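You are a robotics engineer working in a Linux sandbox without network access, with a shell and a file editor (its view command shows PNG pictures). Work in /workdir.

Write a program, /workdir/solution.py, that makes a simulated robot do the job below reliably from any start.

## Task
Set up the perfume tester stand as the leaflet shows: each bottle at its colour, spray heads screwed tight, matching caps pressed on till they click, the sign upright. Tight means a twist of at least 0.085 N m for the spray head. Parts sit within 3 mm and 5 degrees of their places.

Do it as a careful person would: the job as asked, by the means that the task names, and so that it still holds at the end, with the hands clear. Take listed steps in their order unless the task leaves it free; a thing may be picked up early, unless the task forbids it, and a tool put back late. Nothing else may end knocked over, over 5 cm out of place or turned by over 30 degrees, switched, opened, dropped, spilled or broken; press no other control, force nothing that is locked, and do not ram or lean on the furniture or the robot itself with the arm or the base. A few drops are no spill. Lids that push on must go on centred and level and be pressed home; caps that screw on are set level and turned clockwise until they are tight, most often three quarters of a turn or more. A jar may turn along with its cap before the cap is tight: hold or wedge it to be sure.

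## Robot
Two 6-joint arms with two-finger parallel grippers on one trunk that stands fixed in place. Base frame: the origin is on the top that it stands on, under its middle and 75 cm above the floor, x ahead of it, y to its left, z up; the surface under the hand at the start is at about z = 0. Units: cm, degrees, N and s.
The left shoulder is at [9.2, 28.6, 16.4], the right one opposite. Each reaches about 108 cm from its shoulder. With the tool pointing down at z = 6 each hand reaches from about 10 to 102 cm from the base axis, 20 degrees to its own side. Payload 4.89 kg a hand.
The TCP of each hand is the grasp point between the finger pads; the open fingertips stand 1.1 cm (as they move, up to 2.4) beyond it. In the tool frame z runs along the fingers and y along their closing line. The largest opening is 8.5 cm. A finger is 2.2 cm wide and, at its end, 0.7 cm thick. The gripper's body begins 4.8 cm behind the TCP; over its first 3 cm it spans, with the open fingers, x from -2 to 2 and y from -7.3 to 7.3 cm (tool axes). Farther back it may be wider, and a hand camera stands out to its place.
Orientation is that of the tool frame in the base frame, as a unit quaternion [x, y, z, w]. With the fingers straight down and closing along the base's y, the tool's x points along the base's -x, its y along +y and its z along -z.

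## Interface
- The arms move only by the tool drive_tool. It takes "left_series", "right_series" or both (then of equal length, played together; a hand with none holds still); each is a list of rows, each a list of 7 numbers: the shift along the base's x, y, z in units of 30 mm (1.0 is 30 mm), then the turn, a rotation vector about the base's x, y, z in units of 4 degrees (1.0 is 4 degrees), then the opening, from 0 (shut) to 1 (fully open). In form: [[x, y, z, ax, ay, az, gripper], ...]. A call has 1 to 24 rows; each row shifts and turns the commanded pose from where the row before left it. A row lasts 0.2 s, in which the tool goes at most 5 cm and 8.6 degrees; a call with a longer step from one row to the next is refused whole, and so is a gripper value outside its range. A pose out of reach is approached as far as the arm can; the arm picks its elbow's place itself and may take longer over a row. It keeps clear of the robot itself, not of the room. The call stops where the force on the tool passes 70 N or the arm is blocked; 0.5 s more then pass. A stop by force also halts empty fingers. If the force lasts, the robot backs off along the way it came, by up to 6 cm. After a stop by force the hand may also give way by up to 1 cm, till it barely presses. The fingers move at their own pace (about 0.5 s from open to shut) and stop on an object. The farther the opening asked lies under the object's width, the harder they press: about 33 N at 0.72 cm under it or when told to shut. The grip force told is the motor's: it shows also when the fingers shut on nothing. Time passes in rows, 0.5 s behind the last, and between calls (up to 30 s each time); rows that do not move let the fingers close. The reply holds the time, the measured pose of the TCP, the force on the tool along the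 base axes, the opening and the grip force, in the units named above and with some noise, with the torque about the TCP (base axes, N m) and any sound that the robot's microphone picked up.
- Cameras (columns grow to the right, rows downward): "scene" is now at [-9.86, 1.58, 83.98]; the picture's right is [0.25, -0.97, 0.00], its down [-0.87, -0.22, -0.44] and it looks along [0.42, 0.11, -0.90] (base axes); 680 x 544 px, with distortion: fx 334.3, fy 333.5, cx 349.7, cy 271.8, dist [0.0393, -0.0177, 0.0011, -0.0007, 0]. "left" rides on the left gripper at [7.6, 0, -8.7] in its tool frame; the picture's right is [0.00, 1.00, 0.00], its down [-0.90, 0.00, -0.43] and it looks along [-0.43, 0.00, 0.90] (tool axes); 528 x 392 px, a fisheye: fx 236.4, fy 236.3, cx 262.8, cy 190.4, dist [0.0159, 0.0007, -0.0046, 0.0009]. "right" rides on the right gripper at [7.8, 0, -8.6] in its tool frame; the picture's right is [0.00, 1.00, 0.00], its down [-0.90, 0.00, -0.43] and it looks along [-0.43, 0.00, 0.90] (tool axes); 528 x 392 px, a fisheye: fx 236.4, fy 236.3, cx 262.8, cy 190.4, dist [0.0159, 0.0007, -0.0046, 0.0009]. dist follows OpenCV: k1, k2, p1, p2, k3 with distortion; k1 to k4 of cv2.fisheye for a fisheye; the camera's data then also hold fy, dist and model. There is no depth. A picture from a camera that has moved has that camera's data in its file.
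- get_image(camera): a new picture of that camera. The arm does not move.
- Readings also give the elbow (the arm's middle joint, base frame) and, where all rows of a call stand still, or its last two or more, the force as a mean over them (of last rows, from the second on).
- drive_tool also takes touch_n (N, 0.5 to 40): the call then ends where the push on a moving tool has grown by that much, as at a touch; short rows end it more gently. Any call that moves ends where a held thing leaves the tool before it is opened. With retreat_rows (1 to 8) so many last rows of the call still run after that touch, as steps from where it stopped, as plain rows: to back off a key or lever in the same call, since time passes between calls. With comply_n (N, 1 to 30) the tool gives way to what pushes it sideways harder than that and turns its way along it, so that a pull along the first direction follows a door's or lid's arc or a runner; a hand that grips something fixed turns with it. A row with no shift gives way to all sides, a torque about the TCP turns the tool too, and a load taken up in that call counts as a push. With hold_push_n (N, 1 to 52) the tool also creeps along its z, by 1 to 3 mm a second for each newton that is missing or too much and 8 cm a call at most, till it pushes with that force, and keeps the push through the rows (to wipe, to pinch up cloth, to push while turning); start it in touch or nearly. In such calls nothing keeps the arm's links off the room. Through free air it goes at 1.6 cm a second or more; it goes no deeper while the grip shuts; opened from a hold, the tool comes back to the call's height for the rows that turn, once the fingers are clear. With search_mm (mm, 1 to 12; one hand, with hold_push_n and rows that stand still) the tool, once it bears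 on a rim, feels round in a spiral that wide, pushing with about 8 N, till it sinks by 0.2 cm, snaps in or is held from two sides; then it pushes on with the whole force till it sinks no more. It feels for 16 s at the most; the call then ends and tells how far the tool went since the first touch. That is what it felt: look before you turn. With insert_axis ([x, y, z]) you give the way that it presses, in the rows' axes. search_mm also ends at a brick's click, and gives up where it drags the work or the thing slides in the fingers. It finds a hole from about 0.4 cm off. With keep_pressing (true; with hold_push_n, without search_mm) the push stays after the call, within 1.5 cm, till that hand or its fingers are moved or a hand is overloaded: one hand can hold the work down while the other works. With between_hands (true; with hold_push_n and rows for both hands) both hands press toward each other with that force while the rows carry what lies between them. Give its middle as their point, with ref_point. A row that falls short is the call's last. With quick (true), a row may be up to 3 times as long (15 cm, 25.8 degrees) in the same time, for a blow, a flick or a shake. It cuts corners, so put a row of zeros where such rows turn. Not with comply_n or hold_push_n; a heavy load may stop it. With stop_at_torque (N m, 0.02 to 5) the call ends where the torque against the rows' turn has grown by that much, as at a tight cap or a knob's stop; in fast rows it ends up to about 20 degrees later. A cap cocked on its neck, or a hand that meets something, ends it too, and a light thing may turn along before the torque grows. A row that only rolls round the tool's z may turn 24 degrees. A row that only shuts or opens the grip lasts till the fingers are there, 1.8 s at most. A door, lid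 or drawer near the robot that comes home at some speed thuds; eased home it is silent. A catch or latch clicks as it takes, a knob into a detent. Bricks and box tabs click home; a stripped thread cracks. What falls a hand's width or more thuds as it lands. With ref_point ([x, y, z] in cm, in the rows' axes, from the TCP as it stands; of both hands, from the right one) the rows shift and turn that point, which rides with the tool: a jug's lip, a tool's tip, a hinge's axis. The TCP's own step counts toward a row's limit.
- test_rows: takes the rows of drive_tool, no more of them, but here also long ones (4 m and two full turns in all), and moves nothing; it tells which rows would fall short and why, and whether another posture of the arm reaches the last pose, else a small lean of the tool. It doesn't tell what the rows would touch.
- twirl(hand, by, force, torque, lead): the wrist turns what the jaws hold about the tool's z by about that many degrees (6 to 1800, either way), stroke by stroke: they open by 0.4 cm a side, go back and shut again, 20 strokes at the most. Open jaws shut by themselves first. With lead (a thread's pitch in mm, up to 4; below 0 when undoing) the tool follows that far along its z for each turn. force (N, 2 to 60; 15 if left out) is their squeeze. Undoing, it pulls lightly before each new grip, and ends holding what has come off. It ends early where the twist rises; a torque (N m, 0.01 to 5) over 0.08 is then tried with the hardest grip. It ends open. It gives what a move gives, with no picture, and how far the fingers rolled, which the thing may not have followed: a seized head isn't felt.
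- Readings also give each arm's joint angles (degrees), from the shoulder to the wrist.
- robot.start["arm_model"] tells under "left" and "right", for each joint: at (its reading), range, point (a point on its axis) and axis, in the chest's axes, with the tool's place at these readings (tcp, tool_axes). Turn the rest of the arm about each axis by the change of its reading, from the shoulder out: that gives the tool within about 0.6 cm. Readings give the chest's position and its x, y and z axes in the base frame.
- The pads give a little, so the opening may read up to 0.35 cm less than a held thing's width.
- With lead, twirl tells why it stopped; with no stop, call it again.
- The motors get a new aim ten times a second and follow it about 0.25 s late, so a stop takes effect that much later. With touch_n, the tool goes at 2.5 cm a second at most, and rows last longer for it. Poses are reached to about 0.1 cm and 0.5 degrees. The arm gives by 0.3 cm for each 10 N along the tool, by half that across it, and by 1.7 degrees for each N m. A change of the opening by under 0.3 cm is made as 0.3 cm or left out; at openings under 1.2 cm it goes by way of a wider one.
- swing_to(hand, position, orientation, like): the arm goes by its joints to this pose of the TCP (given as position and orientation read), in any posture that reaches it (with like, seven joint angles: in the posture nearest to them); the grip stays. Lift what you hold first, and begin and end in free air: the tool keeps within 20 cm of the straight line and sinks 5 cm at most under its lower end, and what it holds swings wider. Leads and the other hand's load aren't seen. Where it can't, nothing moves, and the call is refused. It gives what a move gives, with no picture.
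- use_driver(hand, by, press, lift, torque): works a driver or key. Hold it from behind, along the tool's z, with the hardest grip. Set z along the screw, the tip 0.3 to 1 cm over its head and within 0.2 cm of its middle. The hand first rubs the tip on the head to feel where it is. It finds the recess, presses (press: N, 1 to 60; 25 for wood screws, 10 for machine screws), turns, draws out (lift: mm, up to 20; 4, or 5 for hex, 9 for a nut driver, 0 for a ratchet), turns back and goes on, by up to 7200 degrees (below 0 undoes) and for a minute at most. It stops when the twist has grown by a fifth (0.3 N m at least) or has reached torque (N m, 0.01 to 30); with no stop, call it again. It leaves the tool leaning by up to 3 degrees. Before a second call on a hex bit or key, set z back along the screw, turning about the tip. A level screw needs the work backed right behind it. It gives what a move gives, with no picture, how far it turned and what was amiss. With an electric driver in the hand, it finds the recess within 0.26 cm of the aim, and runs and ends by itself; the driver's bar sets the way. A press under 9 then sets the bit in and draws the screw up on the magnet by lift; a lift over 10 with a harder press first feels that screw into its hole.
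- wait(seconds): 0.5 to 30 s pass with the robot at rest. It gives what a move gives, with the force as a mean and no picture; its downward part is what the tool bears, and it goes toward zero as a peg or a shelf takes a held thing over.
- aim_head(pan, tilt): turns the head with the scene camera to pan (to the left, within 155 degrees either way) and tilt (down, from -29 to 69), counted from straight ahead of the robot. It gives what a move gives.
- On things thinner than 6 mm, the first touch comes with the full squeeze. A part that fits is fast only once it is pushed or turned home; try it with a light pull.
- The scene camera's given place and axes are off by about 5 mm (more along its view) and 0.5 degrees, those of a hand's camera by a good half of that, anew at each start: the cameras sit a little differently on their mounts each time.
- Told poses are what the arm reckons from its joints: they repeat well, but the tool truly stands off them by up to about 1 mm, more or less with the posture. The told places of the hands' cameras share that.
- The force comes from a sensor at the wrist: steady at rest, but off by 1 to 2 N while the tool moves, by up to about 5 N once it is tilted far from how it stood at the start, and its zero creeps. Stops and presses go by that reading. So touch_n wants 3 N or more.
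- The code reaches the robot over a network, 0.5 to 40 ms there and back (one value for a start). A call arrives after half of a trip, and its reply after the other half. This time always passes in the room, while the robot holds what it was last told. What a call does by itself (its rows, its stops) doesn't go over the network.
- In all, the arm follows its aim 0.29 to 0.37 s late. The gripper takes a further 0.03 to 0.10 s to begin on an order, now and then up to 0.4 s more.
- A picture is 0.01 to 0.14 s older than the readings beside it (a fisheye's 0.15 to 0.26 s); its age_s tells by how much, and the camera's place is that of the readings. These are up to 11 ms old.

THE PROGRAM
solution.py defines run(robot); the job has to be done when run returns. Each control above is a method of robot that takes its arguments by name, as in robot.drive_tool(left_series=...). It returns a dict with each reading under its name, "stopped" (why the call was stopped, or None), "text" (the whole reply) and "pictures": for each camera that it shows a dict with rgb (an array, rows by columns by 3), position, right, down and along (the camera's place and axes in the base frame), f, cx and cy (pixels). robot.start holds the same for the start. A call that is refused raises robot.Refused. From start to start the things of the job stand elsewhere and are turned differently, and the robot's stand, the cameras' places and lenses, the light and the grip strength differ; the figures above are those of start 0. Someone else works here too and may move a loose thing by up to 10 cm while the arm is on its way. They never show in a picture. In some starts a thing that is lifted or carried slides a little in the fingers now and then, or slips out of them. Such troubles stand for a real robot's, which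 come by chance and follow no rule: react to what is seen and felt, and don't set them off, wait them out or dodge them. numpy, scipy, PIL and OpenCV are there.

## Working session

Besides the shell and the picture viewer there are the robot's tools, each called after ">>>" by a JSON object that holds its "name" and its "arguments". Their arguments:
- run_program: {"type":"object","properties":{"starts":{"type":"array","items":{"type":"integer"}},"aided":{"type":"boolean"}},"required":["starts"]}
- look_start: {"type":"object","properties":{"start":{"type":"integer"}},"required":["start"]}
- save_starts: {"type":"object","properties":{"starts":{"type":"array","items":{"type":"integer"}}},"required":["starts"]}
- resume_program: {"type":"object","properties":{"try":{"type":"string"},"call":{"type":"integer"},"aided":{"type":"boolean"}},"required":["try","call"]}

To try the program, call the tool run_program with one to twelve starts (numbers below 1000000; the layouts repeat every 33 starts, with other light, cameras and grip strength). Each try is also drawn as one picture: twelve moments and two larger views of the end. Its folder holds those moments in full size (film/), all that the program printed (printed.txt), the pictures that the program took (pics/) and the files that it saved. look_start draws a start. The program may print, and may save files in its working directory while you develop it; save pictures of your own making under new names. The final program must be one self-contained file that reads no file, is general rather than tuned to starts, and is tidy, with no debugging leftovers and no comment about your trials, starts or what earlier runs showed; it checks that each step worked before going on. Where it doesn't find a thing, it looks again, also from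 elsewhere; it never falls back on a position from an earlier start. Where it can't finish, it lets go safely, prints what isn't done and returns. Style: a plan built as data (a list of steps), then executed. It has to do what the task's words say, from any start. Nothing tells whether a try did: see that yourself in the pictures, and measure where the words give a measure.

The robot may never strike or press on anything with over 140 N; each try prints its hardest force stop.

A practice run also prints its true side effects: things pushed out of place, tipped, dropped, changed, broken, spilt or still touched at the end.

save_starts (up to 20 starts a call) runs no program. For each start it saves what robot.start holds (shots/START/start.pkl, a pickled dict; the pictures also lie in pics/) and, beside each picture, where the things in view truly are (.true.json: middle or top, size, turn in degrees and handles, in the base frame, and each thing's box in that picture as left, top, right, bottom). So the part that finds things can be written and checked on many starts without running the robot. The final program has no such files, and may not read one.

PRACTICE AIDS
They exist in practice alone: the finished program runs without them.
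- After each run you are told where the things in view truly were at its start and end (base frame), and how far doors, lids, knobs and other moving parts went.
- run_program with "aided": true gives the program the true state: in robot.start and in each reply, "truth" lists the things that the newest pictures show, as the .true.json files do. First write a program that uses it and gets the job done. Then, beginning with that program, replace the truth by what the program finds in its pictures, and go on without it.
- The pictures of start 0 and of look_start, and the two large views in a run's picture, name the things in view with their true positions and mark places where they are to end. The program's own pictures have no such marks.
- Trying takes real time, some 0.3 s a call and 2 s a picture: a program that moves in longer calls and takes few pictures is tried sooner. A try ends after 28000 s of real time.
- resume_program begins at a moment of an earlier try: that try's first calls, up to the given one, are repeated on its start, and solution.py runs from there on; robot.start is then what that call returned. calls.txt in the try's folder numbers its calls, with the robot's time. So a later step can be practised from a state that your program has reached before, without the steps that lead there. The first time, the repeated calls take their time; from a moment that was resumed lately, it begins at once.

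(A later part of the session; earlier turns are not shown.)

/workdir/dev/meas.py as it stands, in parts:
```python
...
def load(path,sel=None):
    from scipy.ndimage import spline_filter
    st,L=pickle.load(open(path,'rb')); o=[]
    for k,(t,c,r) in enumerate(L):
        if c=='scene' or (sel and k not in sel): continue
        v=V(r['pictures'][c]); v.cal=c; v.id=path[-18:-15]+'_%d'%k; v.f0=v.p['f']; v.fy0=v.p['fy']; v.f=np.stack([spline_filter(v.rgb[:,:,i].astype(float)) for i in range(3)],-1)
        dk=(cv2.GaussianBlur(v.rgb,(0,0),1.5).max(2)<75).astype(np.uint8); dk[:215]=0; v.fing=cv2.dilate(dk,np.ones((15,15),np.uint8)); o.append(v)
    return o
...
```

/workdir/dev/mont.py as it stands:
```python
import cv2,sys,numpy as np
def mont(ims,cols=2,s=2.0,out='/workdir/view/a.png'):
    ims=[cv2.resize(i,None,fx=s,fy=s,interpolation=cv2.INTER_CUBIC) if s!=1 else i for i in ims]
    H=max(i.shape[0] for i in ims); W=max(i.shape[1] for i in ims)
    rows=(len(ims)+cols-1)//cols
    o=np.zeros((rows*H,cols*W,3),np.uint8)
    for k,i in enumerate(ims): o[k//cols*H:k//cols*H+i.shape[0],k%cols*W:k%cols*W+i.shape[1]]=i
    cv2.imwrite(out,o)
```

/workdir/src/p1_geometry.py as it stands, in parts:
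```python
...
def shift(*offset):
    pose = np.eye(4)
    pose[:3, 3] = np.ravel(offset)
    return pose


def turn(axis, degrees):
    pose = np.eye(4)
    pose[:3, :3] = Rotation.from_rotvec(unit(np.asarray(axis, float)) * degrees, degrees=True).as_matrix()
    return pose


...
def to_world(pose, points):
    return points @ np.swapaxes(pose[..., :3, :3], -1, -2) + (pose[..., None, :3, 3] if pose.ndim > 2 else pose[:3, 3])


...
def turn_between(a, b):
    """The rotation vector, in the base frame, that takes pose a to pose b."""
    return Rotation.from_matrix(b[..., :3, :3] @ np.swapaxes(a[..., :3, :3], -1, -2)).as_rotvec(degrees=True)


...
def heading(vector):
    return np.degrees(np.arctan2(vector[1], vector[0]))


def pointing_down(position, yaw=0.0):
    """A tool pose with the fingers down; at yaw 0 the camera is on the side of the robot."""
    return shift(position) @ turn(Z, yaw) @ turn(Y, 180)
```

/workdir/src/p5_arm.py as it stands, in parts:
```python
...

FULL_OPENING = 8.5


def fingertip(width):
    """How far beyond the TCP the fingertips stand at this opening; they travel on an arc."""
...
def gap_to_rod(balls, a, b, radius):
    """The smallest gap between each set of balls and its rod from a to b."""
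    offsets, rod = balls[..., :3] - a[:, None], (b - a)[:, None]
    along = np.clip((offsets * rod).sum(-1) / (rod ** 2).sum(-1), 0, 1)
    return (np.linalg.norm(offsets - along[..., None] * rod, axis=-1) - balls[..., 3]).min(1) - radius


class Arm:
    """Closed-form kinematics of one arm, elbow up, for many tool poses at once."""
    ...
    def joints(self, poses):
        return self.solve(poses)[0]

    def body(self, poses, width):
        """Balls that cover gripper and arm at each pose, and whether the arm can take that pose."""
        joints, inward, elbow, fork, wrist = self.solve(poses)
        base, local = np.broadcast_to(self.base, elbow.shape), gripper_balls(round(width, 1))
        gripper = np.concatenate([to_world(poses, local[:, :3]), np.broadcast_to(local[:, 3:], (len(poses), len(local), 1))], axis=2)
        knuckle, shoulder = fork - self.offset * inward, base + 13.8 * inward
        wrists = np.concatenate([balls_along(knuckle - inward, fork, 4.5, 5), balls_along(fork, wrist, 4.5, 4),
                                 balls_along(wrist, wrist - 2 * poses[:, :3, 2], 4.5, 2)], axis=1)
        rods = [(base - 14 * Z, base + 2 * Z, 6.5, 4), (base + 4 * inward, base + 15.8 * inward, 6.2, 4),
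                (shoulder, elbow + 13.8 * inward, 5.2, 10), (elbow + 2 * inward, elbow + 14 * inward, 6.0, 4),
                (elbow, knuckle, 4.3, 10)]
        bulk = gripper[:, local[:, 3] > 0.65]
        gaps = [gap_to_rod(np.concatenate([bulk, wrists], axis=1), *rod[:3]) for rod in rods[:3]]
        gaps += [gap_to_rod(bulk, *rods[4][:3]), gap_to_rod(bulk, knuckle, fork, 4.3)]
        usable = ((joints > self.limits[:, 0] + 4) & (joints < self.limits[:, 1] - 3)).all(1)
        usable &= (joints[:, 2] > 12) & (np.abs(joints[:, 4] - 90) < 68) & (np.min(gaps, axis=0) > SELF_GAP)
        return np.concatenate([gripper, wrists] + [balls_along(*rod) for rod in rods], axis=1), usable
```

>>> {"name": "resume_program", "arguments": {"try": "runs/008_start0", "call": 62, "aided": true}}

```text
start 0: the program ran to its end; ended at 200 s after 32 calls; force stops 0; side effects: pt lemon cap is still touched; picture: runs/009_start0/film.png
truly, at the start (base frame, cm): tester stand middle [27.5, -17.6, 1.8], turned -179.0 degrees; pink rose tester middle [28.0, 20.4, 4.6], turned -90.0 degrees; yellow lemon tester middle [28.0, 34.8, 4.6], turned -90.0 degrees; blue ocean tester middle [28.0, 13.2, 4.6], turned -90.0 degrees; green mint tester middle [28.0, 27.6, 4.6], turned -90.0 degrees; scent sign middle [40.5, 31.0, 8.3], turned -90.0 degrees; spray head middle [32.5, 44.0, 1.2], turned -168.0 degrees; pink tester cap middle [22.9, 26.6, 2.7], turned 102.0 degrees; spray head middle [34.8, 27.6, 5.0], turned -90.0 degrees; yellow tester cap middle [20.0, 10.7, 2.7], turned 35.0 degrees; spray head middle [34.8, 20.4, 5.0], turned -90.0 degrees; blue tester cap middle [21.3, 34.8, 2.7], turned -90.0 degrees; spray head middle [38.5, 14.1, 2.0], turned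 -6.0 degrees; green tester cap middle [22.6, 21.1, 2.7], turned 126.0 degrees; perfume bottle trigger middle [66.2, -13.8, 2.9], turned to -0.0 degrees (shut 0.0, open 16.0); perfume spray bottle middle [62.9, -20.7, 2.9], turned 173.0 degrees
truly, at the end (base frame, cm): tester stand middle [27.5, -17.6, 1.8], turned -179.0 degrees; pink rose tester middle [28.0, 20.4, 4.6], turned -90.0 degrees; yellow lemon tester middle [28.0, 34.8, 4.6], turned -90.0 degrees; blue ocean tester middle [24.3, -16.5, 5.0], turned -179.0 degrees; green mint tester middle [28.0, 27.6, 4.6], turned -90.0 degrees; scent sign middle [40.5, 31.0, 8.3], turned -90.0 degrees; spray head middle [32.5, 44.0, 1.2], turned -168.0 degrees; pink tester cap middle [22.9, 26.6, 2.7], turned 102.0 degrees; spray head middle [34.8, 27.6, 5.0], turned -90.0 degrees; yellow tester cap middle [24.3, -16.6, 9.7], turned 35.0 degrees; blue tester cap middle [21.3, 34.8, 2.7], turned -90.0 degrees; spray head middle [38.5, 14.1, 2.0], turned -6.0 degrees; green tester cap middle [22.6, 21.1, 2.7], turned 126.0 degrees; bagged beige trousers middle [35.2, -47.3, 2.9], turned -103.0 degrees; open laundry bag middle [36.5, -47.7, 2.1]; folded sarong middle [35.3, -47.4, 0.9], turned -103.0 degrees
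truly, parts that move: perfume bottle trigger turns from 0 (shut) to 16 (open) degrees: -0 at the start, -0 to -0 on the way, -0 at the end
 32.4 [] wall 11 []
   truth 1 yellow tester cap [24.3, -16.5, 9.3] 35.0 0 [7.4, 11.2]
push12 t 174.6 [24.26, -16.55, 11.79] [-89.2   0.   -0.2] F [-0.2, 1.7, 10.3] T [0.19, 0.17, -0.02] w 3.23 32.7 [] wall 15 []
   truth 2 yellow tester cap [24.3, -16.5, 9.3] 35.0 0 [7.4, 11.2]
push20 t 176.4 [24.28, -16.6, 11.8] [-89.2   0.   -0.2] F [-1.3, 4.1, 20.5] T [0.14, 0.24, -0.01] w 3.23 32.5 [] wall 20 []
   truth 3 yellow tester cap [24.3, -16.5, 9.3] 35.0 0 [7.4, 11.2]
open t 178.0 [24.28, -16.6, 11.8] [-89.2   0.   -0.2] F [0.9, -0.8, 0.6] T [0.1, 0.11, 0.01] w 5.17 0.0 [] wall 23 []
   truth 4 yellow tester cap [24.3, -16.5, 9.3] 35.0 0 [7.4, 11.2]
touch t 182.7 [24.33, -16.47, 13.55] [-89.2  -0.1  -0.1] F [0.7, -0.1, 1.3] T [0.04, 0.16, 0.02] w 0.0 26.1 ['stopped in row 8 (left hand): the force on the tool changed by as much as was asked; the commanded pose now li'] wall 29 ['stopped in row 8 (left hand)']
   truth 5 yellow tester cap [24.3, -16.5, 9.3] 35.0 0 [7.4, 11.2]
push10 t 184.4 [24.34, -16.49, 13.54] [-89.4  -0.1  -0.1] F [-0.5, 1.7, 9.8] T [0.12, 0.14, 0.0] w 0.0 22.6 [] wall 34 []
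   truth 6 yellow tester cap [24.3, -16.6, 9.3] 35.0 0 [7.4, 11.2]
push20 t 186.1 [24.34, -16.49, 13.54] [-89.4  -0.2  -0.2] F [-1.1, 1.6, 18.4] T [0.21, 0.19, -0.01] w 0.0 22.7 [] wall 38 []
   truth 7 yellow tester cap [24.3, -16.6, 9.3] 35.0 0 [7.4, 11.2]
push30 t 187.8 [24.37, -16.52, 13.54] [-89.5  -0.1  -0.2] F [-2.7, 5.9, 30.2] T [0.31, 0.21, -0.1] w 0.0 23.2 [] wall 43 []
   truth 8 yellow tester cap [24.3, -16.6, 9.3] 35.0 0 [7.4, 11.2]
push45 t 189.5 [24.37, -16.51, 13.53] [-89.6  -0.2  -0.3] F [-4.1, 7.0, 45.6] T [0.42, 0.26, -0.16] w 0.0 23.1 [] wall 47 []
   truth 9 yellow tester cap [24.3, -16.6, 9.3] 35.0 0 [7.4, 11.2]
grip t 193.6 [24.33, -16.48, 11.65] [-89.7   0.1  -0.1] F [0.7, -0.2, 0.4] T [0.01, 0.09, 0.01] w 3.23 32.8 [] wall 52 []
pull t 195.2 [24.34, -16.47, 11.72] [-89.7   0.1  -0.1] F [0.9, -0.7, -0.1] T [0.08, 0.14, 0.01] w 3.23 32.4 [] wall 54 []
pull t 196.9 [24.34, -16.45, 11.83] [-89.7   0.1  -0.1] F [0.9, -0.9, 0.1] T [0.11, 0.13, 0.01] w 3.23 32.8 [] wall 57 []
pull t 198.6 [24.33, -16.44, 11.99] [-89.7   0.1  -0.1] F [1.0, -0.2, -0.1] T [0.04, 0.14, 0.03] w 3.23 32.8 [] wall 59 []
pull t 200.2 [24.34, -16.46, 12.09] [-89.7   0.1  -0.1] F [0.9, -0.7, -0.3] T [0.1, 0.12, 0.01] w 3.23 32.5 [] wall 61 []
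   truth 10 blue ocean tester [24.3, -16.5, 5.0] -179.0 0 [1.2, 8.8]
   truth 10 yellow tester cap [24.3, -16.6, 9.7] 35.0 0 [7.8, 11.6]
```

```bash
cd /workdir; python3 - <<'E'
import re
s=open('src/p5_arm.py').read()
s=s.replace('''        gaps = [gap_to_rod(np.concatenate([bulk, wrists], axis=1), *rod[:3]) for rod in rods[:3]]
        gaps += [gap_to_rod(bulk, *rods[4][:3]), gap_to_rod(bulk, knuckle, fork, 4.3)]
''','''        gaps = [gap_to_rod(np.concatenate([bulk, wrists], axis=1), *rod[:3]) for rod in rods[:3]]
        gaps.append(gap_to_rod(bulk, *rods[4][:3]) + 1.0)
''')
s=s.replace("FULL_OPENING = 8.5\n","FULL_OPENING = 8.5\nSELF_GAP = 3.0\nROW_SHIFT, ROW_TURN = 4.0, 7.5\n")
s=s.rstrip()+'''

    def glide(self, start, goal):
        """Poses, a row apart, on an arc about the arm's base along which the wrist joints turn evenly."""
        ends = []
        for pose in (start, goal):
            offset, bearing = pose[:3, 3] - self.base, -self.side * self.joints(pose[None])[0, 0]
            wrist = Rotation.from_matrix((turn(Z, -bearing) @ pose @ turn(Y, 180))[:3, :3]).as_euler("YXZ", degrees=True)
            ends.append([np.radians(heading(offset)), np.hypot(*offset[:2]), offset[2], bearing, *wrist])

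        def sample(count):
            steps = np.linspace(*ends, count + 1)
            angle, radius, height = steps[:, :3].T
            poses = np.tile(np.eye(4), (count + 1, 1, 1))
            poses[:, :3, :3] = (Rotation.from_euler("Z", steps[:, 3], degrees=True)
                                * Rotation.from_euler("YXZ", steps[:, 4:], degrees=True)).as_matrix()
            poses[:, :3, 3] = self.base + np.column_stack([radius * np.cos(angle), radius * np.sin(angle), height])
            return poses @ turn(Y, 180)

        probe = sample(24)
        return sample(int(np.ceil(24 * row_lengths(probe[:-1], probe[1:]).max() + 1e-6)))[1:]


def row_lengths(a, b, step=ROW_SHIFT):
    """How many rows it takes from pose a to pose b."""
    return np.maximum(np.linalg.norm(b[..., :3, 3] - a[..., :3, 3], axis=-1) / step,
                      np.linalg.norm(turn_between(a, b), axis=-1) / ROW_TURN)


def straight(start, goal, step=ROW_SHIFT):
    """Poses, a row apart, on the straight way from start to goal."""
    count = int(np.ceil(row_lengths(start, goal, step) + 1e-6))
    shares = np.arange(1, count + 1)[:, None] / count
    poses = np.tile(start, (count, 1, 1))
    poses[:, :3, :3] = Rotation.from_rotvec(shares * turn_between(start, goal), degrees=True).as_matrix() @ start[:3, :3]
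    poses[:, :3, 3] += shares * (goal[:3, 3] - start[:3, 3])
    return poses
'''
open('src/p5_arm.py','w').write(s+"\n\n")
E
cat > dev/survey_prog.py <<'E'

import pickle
def run(robot):
    log=[]; last=[robot.start]; arms={h:Arm(h,robot.start) for h in ('left','right')}
    def pose(h):
        P=shift(last[0][h+'_position']); P[:3,:3]=Rotation.from_quat(last[0][h+'_orientation']).as_matrix(); return P
    def rows(h,poses,g=1.0):
        prev=np.concatenate([pose(h)[None],poses[:-1]])
        return np.hstack([(poses[:,:3,3]-prev[:,:3,3])/3,turn_between(prev,poses)/4,np.full((len(poses),1),g)]).tolist()
    def drive(h,poses):
        R=rows(h,poses)
        for i in range(0,len(R),24):
            last[0]=robot.drive_tool(**{h+'_series':R[i:i+24]})
            if last[0]['stopped']: print('STOP',last[0]['stopped'])
        e=np.linalg.norm(pose(h)[:3,3]-poses[-1][:3,3])
        if e>0.4: print('short',h,e,poses[-1][:3,3])
    def go(h,P,z=None):
        a=pose(h); legs=[]
        if z is not None:
            b=a.copy(); b[2,3]=z; legs.append(straight(a,b)); a=b
        legs+= [arms[h].glide(a,P),P[None]]
        drive(h,np.concatenate(legs))
    def snap(h,tag):
        r=robot.get_image(camera=h); log.append((tag,h,pose(h),last[0][h+'_width'],r['pictures'][h],r.get('truth'))); return r
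    try:
        go('right',pointing_down([6,-82,46],-110),46)
        z=40
        for p in ((44,36,34),(44,12,34),(44,-12,34),(32,-12,28),(32,12,28),(32,36,28)):
            go('left',pointing_down(p),z); z=None; snap('left','survey')
        st=[t for l in log for t in l[5] if t['name']=='tester stand'][0]; c=np.array(st['centre'])*[1,1,0]
        bearing=heading(c-arms['left'].base)+14
        for yaw,z in ((-90,17),(0,26),(90,17)):
            P=pointing_down(c+Z*z,bearing+yaw)@shift(-4,0,0)
            go('left',P); snap('left','cal')
    finally:
        pickle.dump(({k:v for k,v in robot.start.items() if k!='pictures'},log),open('log.pkl','wb'))
E
cat src/p1_geometry.py src/p2_shapes.py src/p5_arm.py dev/survey_prog.py > solution.py
python3 - <<'E'
import sys,pickle; sys.path.insert(0,'/workdir')
from solution import *
s=pickle.load(open('/workdir/shots/0/start.pkl','rb'))
a=Arm('right',s); P=pointing_down([54,-12,46]); Q=pointing_down([6,-82,46],-110)
g=a.glide(P,Q); print(len(g),np.abs(g[-1]-Q).max(),a.joints(g)[[0,-1]].round(0),a.body(g,8.5)[1].all())
a=Arm('left',s); P=pointing_down([30,-12,20],100); Q=pointing_down([30,30,16],-170)@turn(Y,40)
g=a.glide(P,Q); print(len(g),np.abs(g[-1]-Q).max(),a.joints(g)[::5].round(0),a.body(g,8.5)[1], row_lengths(g[:-1],g[1:]).max())
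E
```

```text
31 6.284106027361262e-12 [[  14.   10.   63.   72.   90.   18.]
 [-110.  -13.   84.   72.   90.    0.]] True
38 4.813704990169754e-12 [[  52.   13.   98.  112.   90.  145.]
 [  46.    6.  109.  121.   92.  103.]
 [  41.   -1.  119.  129.   93.   61.]
 [  35.   -8.  129.  136.   95.   20.]
 [  29.  -16.  138.  143.   97.  -22.]
 [  24.  -24.  146.  149.   98.  -64.]
 [  18.  -33.  154.  152.  100. -106.]
 [  11.  -46.  161.  152.  101. -149.]] [ True  True  True  True  True  True  True  True  True  True  True  True
  True  True  True  True  True  True  True  True  True  True  True  True
  True  True  True  True  True  True  True  True  True  True False False
 False False] 0.9870176125779808
```

>>> {"name": "run_program", "arguments": {"starts": [33,34,35,36], "aided": true}}

```text
start 33: the program ran to its end; ended at 34 s after 20 calls; force stops 0; side effects: none; picture: runs/010_start33/film.png
truly, at the start (base frame, cm): tester stand middle [27.5, -17.6, 1.8], turned -179.0 degrees; pink rose tester middle [28.0, 20.4, 4.6], turned -90.0 degrees; yellow lemon tester middle [28.0, 34.8, 4.6], turned -90.0 degrees; blue ocean tester middle [28.0, 13.2, 4.6], turned -90.0 degrees; green mint tester middle [28.0, 27.6, 4.6], turned -90.0 degrees; scent sign middle [40.5, 31.0, 8.3], turned -90.0 degrees; spray head middle [32.5, 44.0, 1.2], turned -168.0 degrees; pink tester cap middle [22.9, 26.6, 2.7], turned 102.0 degrees; spray head middle [34.8, 27.6, 5.0], turned -90.0 degrees; yellow tester cap middle [20.0, 10.7, 2.7], turned 35.0 degrees; spray head middle [34.8, 20.4, 5.0], turned -90.0 degrees; blue tester cap middle [21.3, 34.8, 2.7], turned -90.0 degrees; spray head middle [38.5, 14.1, 2.0], turned -6.0 degrees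; green tester cap middle [22.6, 21.1, 2.7], turned 126.0 degrees; tester stand leaflet middle [55.6, 15.5, 13.3], turned -87.0 degrees; perfume bottle trigger middle [66.2, -13.8, 2.9], turned to -0.0 degrees (shut 0.0, open 16.0)
truly, at the end (base frame, cm): tester stand middle [27.5, -17.6, 1.8], turned -179.0 degrees; pink rose tester middle [28.0, 20.4, 4.6], turned -90.0 degrees; yellow lemon tester middle [28.0, 34.8, 4.6], turned -90.0 degrees; blue ocean tester middle [28.0, 13.2, 4.6], turned -90.0 degrees; green mint tester middle [28.0, 27.6, 4.6], turned -90.0 degrees; scent sign middle [40.5, 31.0, 8.3], turned -90.0 degrees; spray head middle [32.5, 44.0, 1.2], turned -168.0 degrees; pink tester cap middle [22.9, 26.6, 2.7], turned 102.0 degrees; spray head middle [34.8, 27.6, 5.0], turned -90.0 degrees; yellow tester cap middle [20.0, 10.7, 2.7], turned 35.0 degrees; spray head middle [34.8, 20.4, 5.0], turned -90.0 degrees; blue tester cap middle [21.3, 34.8, 2.7], turned -90.0 degrees; spray head middle [38.5, 14.1, 2.0], turned -6.0 degrees; green tester cap middle [22.6, 21.1, 2.7], turned 126.0 degrees; bagged beige trousers middle [35.2, -47.3, 2.9], turned -103.0 degrees; perfume spray bottle middle [62.9, -20.7, 2.9], turned 173.0 degrees
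truly, parts that move: perfume bottle trigger turns from 0 (shut) to 16 (open) degrees: -0 at the start, -0 to -0 on the way, -0 at the end

start 34: the program ran to its end; ended at 34 s after 20 calls; force stops 0; side effects: none; picture: runs/010_start34/film.png
truly, at the start (base frame, cm): tester stand middle [29.1, -10.3, 1.8], turned -105.0 degrees; pink rose tester middle [28.0, 20.4, 4.6], turned -90.0 degrees; yellow lemon tester middle [29.2, 44.1, 1.8], turned -87.0 degrees; blue ocean tester middle [31.4, 12.3, 4.6], turned 12.0 degrees; green mint tester middle [29.4, 26.0, 4.6], turned 65.0 degrees; scent sign middle [40.6, 31.0, 8.3], turned -90.0 degrees; spray head middle [34.0, 38.4, 4.8], turned -101.0 degrees; pink tester cap middle [21.5, 26.4, 2.7], turned 81.0 degrees; spray head middle [34.8, 27.6, 5.0], turned -90.0 degrees; yellow tester cap middle [20.2, 6.1, 1.6], turned -171.0 degrees; spray head middle [34.8, 20.4, 5.0], turned -90.0 degrees; blue tester cap middle [22.8, 38.4, 2.7], turned -180.0 degrees; spray head middle [37.3, 10.8, 2.0], turned 147.0 degrees; green tester cap middle [19.8, 19.2, 2.7], turned 57.0 degrees; tester stand leaflet middle [55.3, 16.0, 13.3], turned -89.0 degrees; perfume bottle trigger middle [66.2, -13.8, 2.9], turned to -0.0 degrees (shut 0.0, open 16.0)
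truly, at the end (base frame, cm): tester stand middle [29.1, -10.3, 1.8], turned -105.0 degrees; pink rose tester middle [28.0, 20.4, 4.6], turned -90.0 degrees; yellow lemon tester middle [29.2, 44.1, 1.8], turned -87.0 degrees; blue ocean tester middle [31.4, 12.3, 4.6], turned 12.0 degrees; green mint tester middle [29.4, 26.0, 4.6], turned 65.0 degrees; scent sign middle [40.6, 31.0, 8.3], turned -90.0 degrees; spray head middle [34.0, 38.4, 4.8], turned -101.0 degrees; pink tester cap middle [21.5, 26.4, 2.7], turned 81.0 degrees; spray head middle [34.8, 27.6, 5.0], turned -90.0 degrees; yellow tester cap middle [20.2, 6.1, 1.6], turned -171.0 degrees; spray head middle [34.8, 20.4, 5.0], turned -90.0 degrees; blue tester cap middle [22.8, 38.4, 2.7], turned -180.0 degrees; spray head middle [37.3, 10.8, 2.0], turned 147.0 degrees; green tester cap middle [19.8, 19.2, 2.7], turned 57.0 degrees; tester stand leaflet middle [55.3, 16.0, 13.3], turned -89.0 degrees; tester parts board middle [30.5, 24.0, 2.9], turned -90.0 degrees
truly, parts that move: perfume bottle trigger turns from 0 (shut) to 16 (open) degrees: -0 at the start, -0 to -0 on the way, -0 at the end

start 35: the program ran to its end; ended at 34 s after 20 calls; force stops 0; side effects: none; picture: runs/010_start35/film.png
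truly, at the start (base frame, cm): tester stand middle [30.4, -9.5, 1.8], turned -95.0 degrees; pink rose tester middle [26.6, 20.6, 4.6], turned -84.0 degrees; yellow lemon tester middle [26.2, 44.9, 1.8], turned -164.0 degrees; blue ocean tester middle [28.0, 13.2, 4.6], turned -90.0 degrees; green mint tester middle [31.0, 31.0, 4.6], turned -145.0 degrees; scent sign middle [40.6, 31.0, 8.3], turned -90.0 degrees; spray head middle [34.2, 44.5, 1.2], turned -24.0 degrees; pink tester cap middle [21.8, 31.4, 2.7], turned -94.0 degrees; spray head middle [31.6, 25.2, 2.0], turned -6.0 degrees; yellow tester cap middle [21.3, 13.2, 2.7], turned -90.0 degrees; spray head middle [34.8, 20.4, 5.0], turned -90.0 degrees; blue tester cap middle [21.1, 42.9, 1.6], turned 18.0 degrees; spray head middle [37.6, 14.7, 2.0], turned 5.0 degrees; green tester cap middle [21.3, 20.4, 2.7], turned -90.0 degrees; tester stand leaflet middle [56.2, 22.1, 13.3], turned -92.0 degrees; perfume bottle trigger middle [66.2, -13.8, 2.9], turned to -0.0 degrees (shut 0.0, open 16.0)
truly, at the end (base frame, cm): tester stand middle [30.4, -9.5, 1.8], turned -95.0 degrees; pink rose tester middle [26.6, 20.6, 4.6], turned -84.0 degrees; yellow lemon tester middle [26.2, 44.9, 1.8], turned -164.0 degrees; blue ocean tester middle [28.0, 13.2, 4.6], turned -90.0 degrees; green mint tester middle [31.0, 31.0, 4.6], turned -145.0 degrees; scent sign middle [40.6, 31.0, 8.3], turned -90.0 degrees; spray head middle [34.2, 44.5, 1.2], turned -24.0 degrees; pink tester cap middle [21.8, 31.4, 2.7], turned -94.0 degrees; spray head middle [31.6, 25.2, 2.0], turned -6.0 degrees; yellow tester cap middle [21.3, 13.2, 2.7], turned -90.0 degrees; spray head middle [34.8, 20.4, 5.0], turned -90.0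 degrees; blue tester cap middle [21.1, 42.9, 1.6], turned 18.0 degrees; green tester cap middle [21.3, 20.4, 2.7], turned -90.0 degrees; tester parts board middle [30.5, 24.0, 2.9], turned -90.0 degrees; perfume spray bottle middle [62.9, -20.7, 2.9], turned 173.0 degrees; tester stand leaflet middle [56.2, 22.1, 13.3], turned -92.0 degrees
truly, parts that move: perfume bottle trigger turns from 0 (shut) to 16 (open) degrees: -0 at the start, -0 to -0 on the way, -0 at the end

start 36: the program ran to its end; ended at 34 s after 20 calls; force stops 0; side effects: none; picture: runs/010_start36/film.png
truly, at the start (base frame, cm): tester stand middle [29.3, -9.6, 1.8], turned -55.0 degrees; pink rose tester middle [28.0, 20.4, 4.6], turned -90.0 degrees; yellow lemon tester middle [28.0, 34.8, 4.6], turned -90.0 degrees; blue ocean tester middle [28.0, 13.2, 4.6], turned -90.0 degrees; green mint tester middle [30.0, 28.8, 4.6], turned 28.0 degrees; scent sign middle [40.5, 31.0, 8.3], turned -90.0 degrees; spray head middle [34.5, 41.2, 1.1], turned -37.0 degrees; pink tester cap middle [21.3, 27.6, 2.7], turned -90.0 degrees; spray head middle [34.8, 27.6, 5.0], turned -90.0 degrees; yellow tester cap middle [21.3, 13.2, 2.7], turned -90.0 degrees; spray head middle [37.7, 18.3, 2.0], turned 169.0 degrees; blue tester cap middle [25.3, 40.1, 1.9], turned -107.0 degrees; spray head middle [38.2, 13.5, 2.0], turned 169.0 degrees; green tester cap middle [20.2, 21.8, 2.7], turned 162.0 degrees; tester stand leaflet middle [56.0, 15.0, 13.3], turned -90.0 degrees; perfume bottle trigger middle [66.2, -13.8, 2.9], turned to -0.0 degrees (shut 0.0, open 16.0)
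truly, at the end (base frame, cm): tester stand middle [29.3, -9.6, 1.8], turned -55.0 degrees; pink rose tester middle [28.0, 20.4, 4.6], turned -90.0 degrees; yellow lemon tester middle [28.0, 34.8, 4.6], turned -90.0 degrees; blue ocean tester middle [28.0, 13.2, 4.6], turned -90.0 degrees; green mint tester middle [30.0, 28.8, 4.6], turned 28.0 degrees; scent sign middle [40.5, 31.0, 8.3], turned -90.0 degrees; spray head middle [34.5, 41.2, 1.1], turned -37.0 degrees; pink tester cap middle [21.3, 27.6, 2.7], turned -90.0 degrees; spray head middle [34.8, 27.6, 5.0], turned -90.0 degrees; yellow tester cap middle [21.3, 13.2, 2.7], turned -90.0 degrees; spray head middle [37.7, 18.3, 2.0], turned 169.0 degrees; blue tester cap middle [25.3, 40.1, 1.9], turned -107.0 degrees; spray head middle [38.2, 13.5, 2.0], turned 169.0 degrees; green tester cap middle [20.2, 21.8, 2.7], turned 162.0 degrees; tester stand leaflet middle [56.0, 15.0, 13.3], turned -90.0 degrees; tester parts board middle [30.5, 24.0, 2.9], turned -90.0 degrees
truly, parts that move: perfume bottle trigger turns from 0 (shut) to 16 (open) degrees: -0 at the start, -0 to -0 on the way, -0 at the end
```

```bash
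cd /workdir; ls -la --time-style=full-iso runs/*/log.pkl | tail -5; nproc
```

```text
-rw-r--r-- 1 agent agent  6919833 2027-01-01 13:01:16.915256733 +0000 runs/009_start0/log.pkl
-rw-r--r-- 1 agent agent  5621350 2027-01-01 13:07:41.330527811 +0000 runs/010_start33/log.pkl
-rw-r--r-- 1 agent agent  5621286 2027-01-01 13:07:45.414527960 +0000 runs/010_start34/log.pkl
-rw-r--r-- 1 agent agent  5621412 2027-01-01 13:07:45.230527953 +0000 runs/010_start35/log.pkl
-rw-r--r-- 1 agent agent  5621284 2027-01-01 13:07:46.910528015 +0000 runs/010_start36/log.pkl
2
```

```bash
cd /workdir; cat > dev/show.py <<'E'
import sys,pickle; sys.path.insert(0,'/workdir/dev')
from mont import *
st,L=pickle.load(open(sys.argv[1]+'/log.pkl','rb'))
mont([l[4]['rgb'][:,:,::-1] for l in L][:9],3,1.2)
E
python3 dev/show.py runs/010_start35
```

```text
(no output)
```

View /workdir/view/a.png

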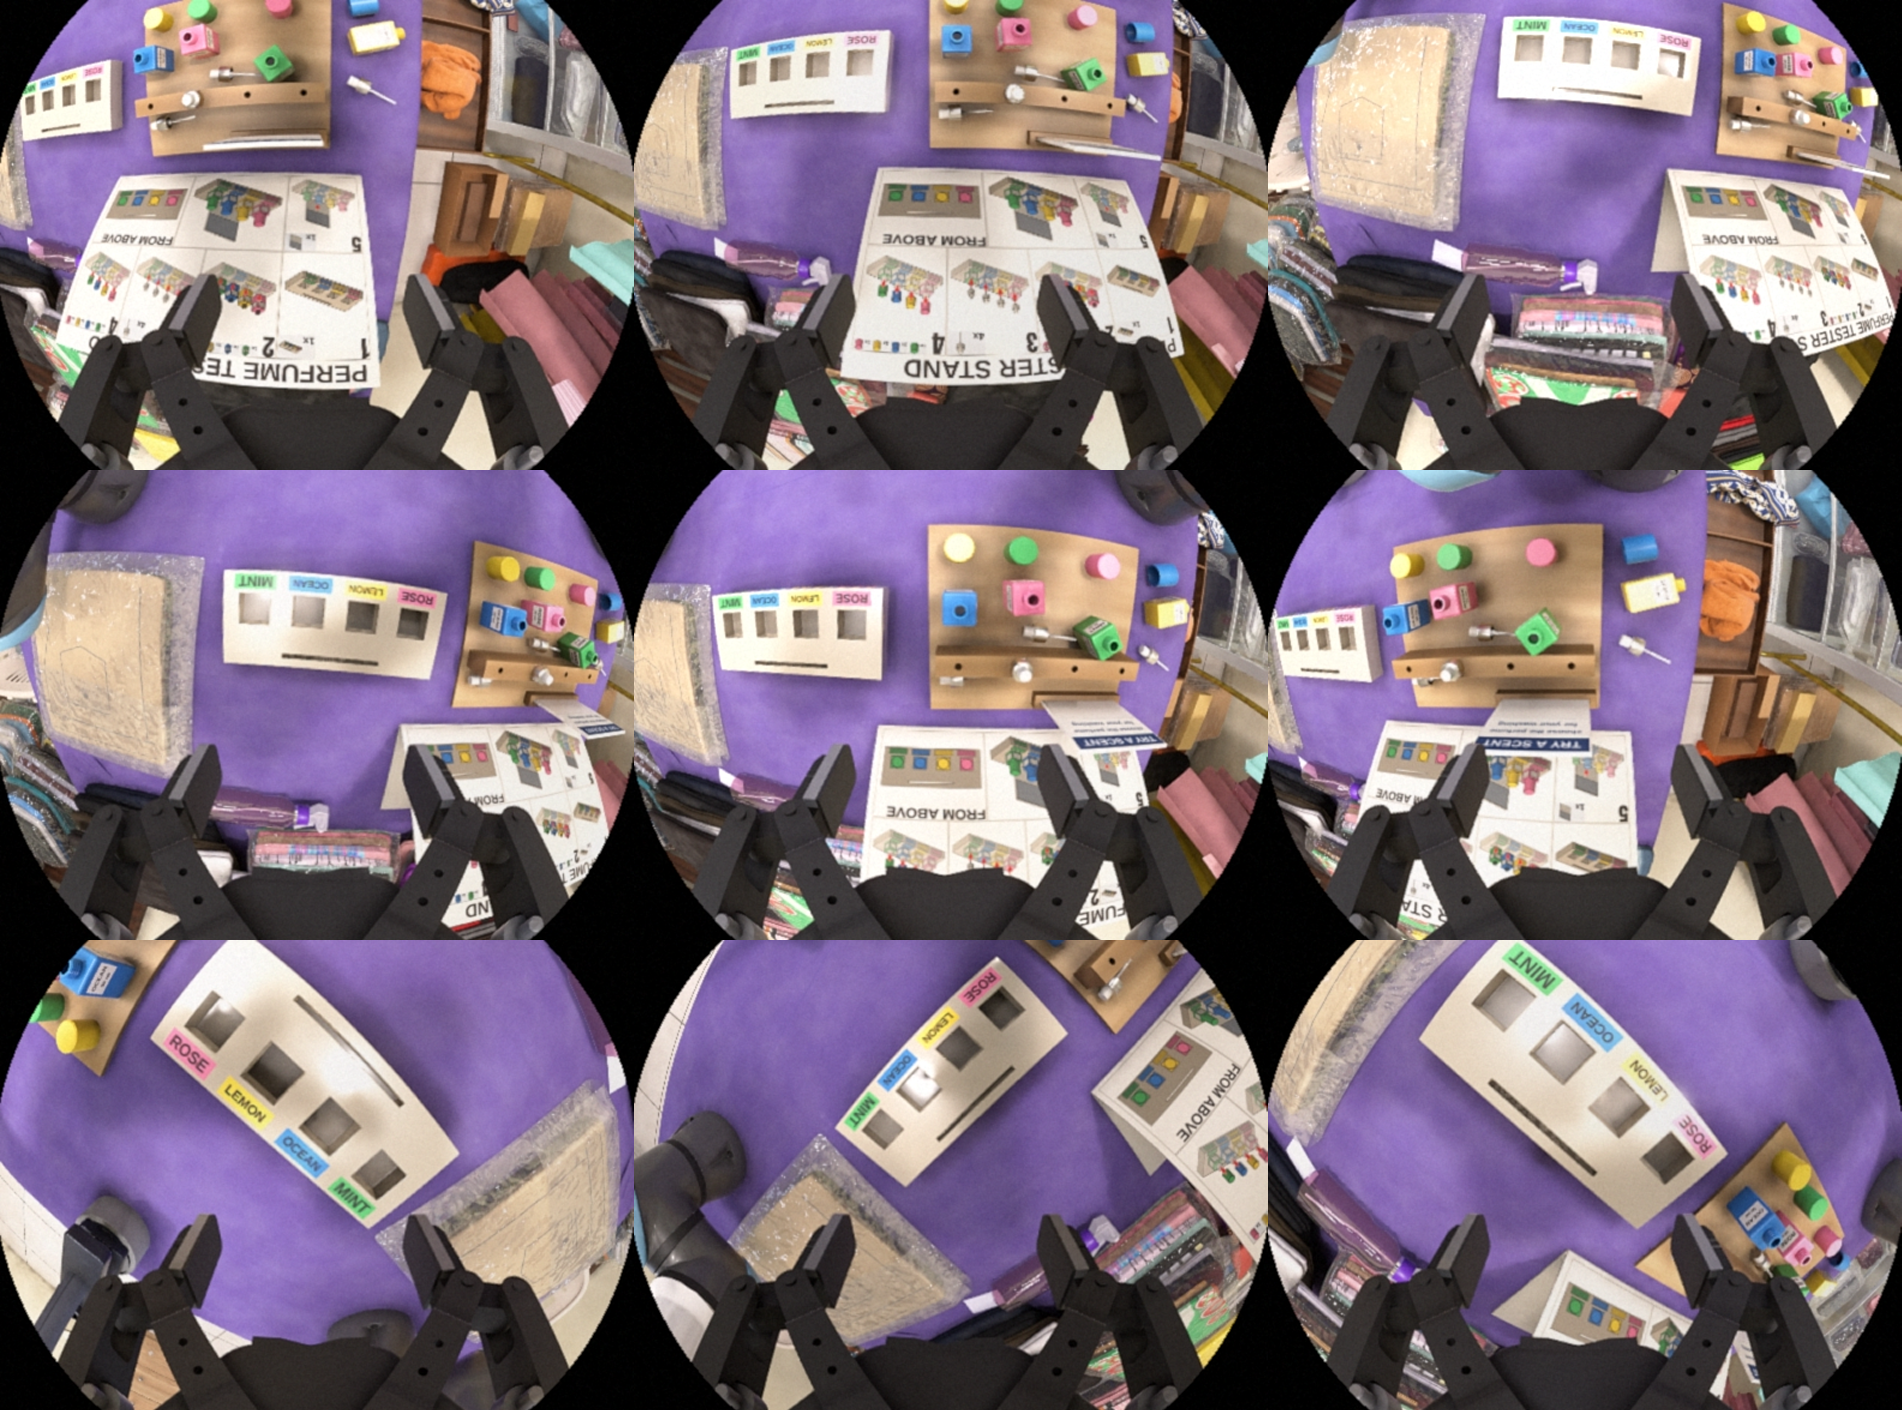

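```bash
cd /workdir; python3 - <<'E'
s=open('dev/survey_prog.py').read()
s=s.replace("""        for p in ((44,36,34),(44,12,34),(44,-12,34),(32,-12,28),(32,12,28),(32,36,28)):
            go('left',pointing_down(p),z); z=None; snap('left','survey')""",
"""        for p,lean in (((40,40,30),22),((40,24,30),22),((40,8,30),22),((40,-12,30),22),((30,-12,28),0),((30,12,28),0),((32,36,28),0)):
            go('left',pointing_down(p)@turn(Y,lean),z); z=None; snap('left','survey')""")
open('dev/survey_prog.py','w').write(s)
E
cat src/p1_geometry.py src/p2_shapes.py src/p5_arm.py dev/survey_prog.py > solution.py
python3 - <<'E'
import sys,pickle; sys.path.insert(0,'/workdir')
from solution import *
P=pointing_down([40,40,30])@turn(Y,22); print(to_world(P,np.array([7.6,0,-8.7])),P[:3,:3]@[-.43,0,.9])
s=pickle.load(open('/workdir/shots/0/start.pkl','rb')); a=Arm('left',s); print(a.body(P[None],8.5)[1])
E
```

```text
[36.21248007 40.         40.91350964] [ 0.06154312  0.         -0.9955463 ]
[ True]
```

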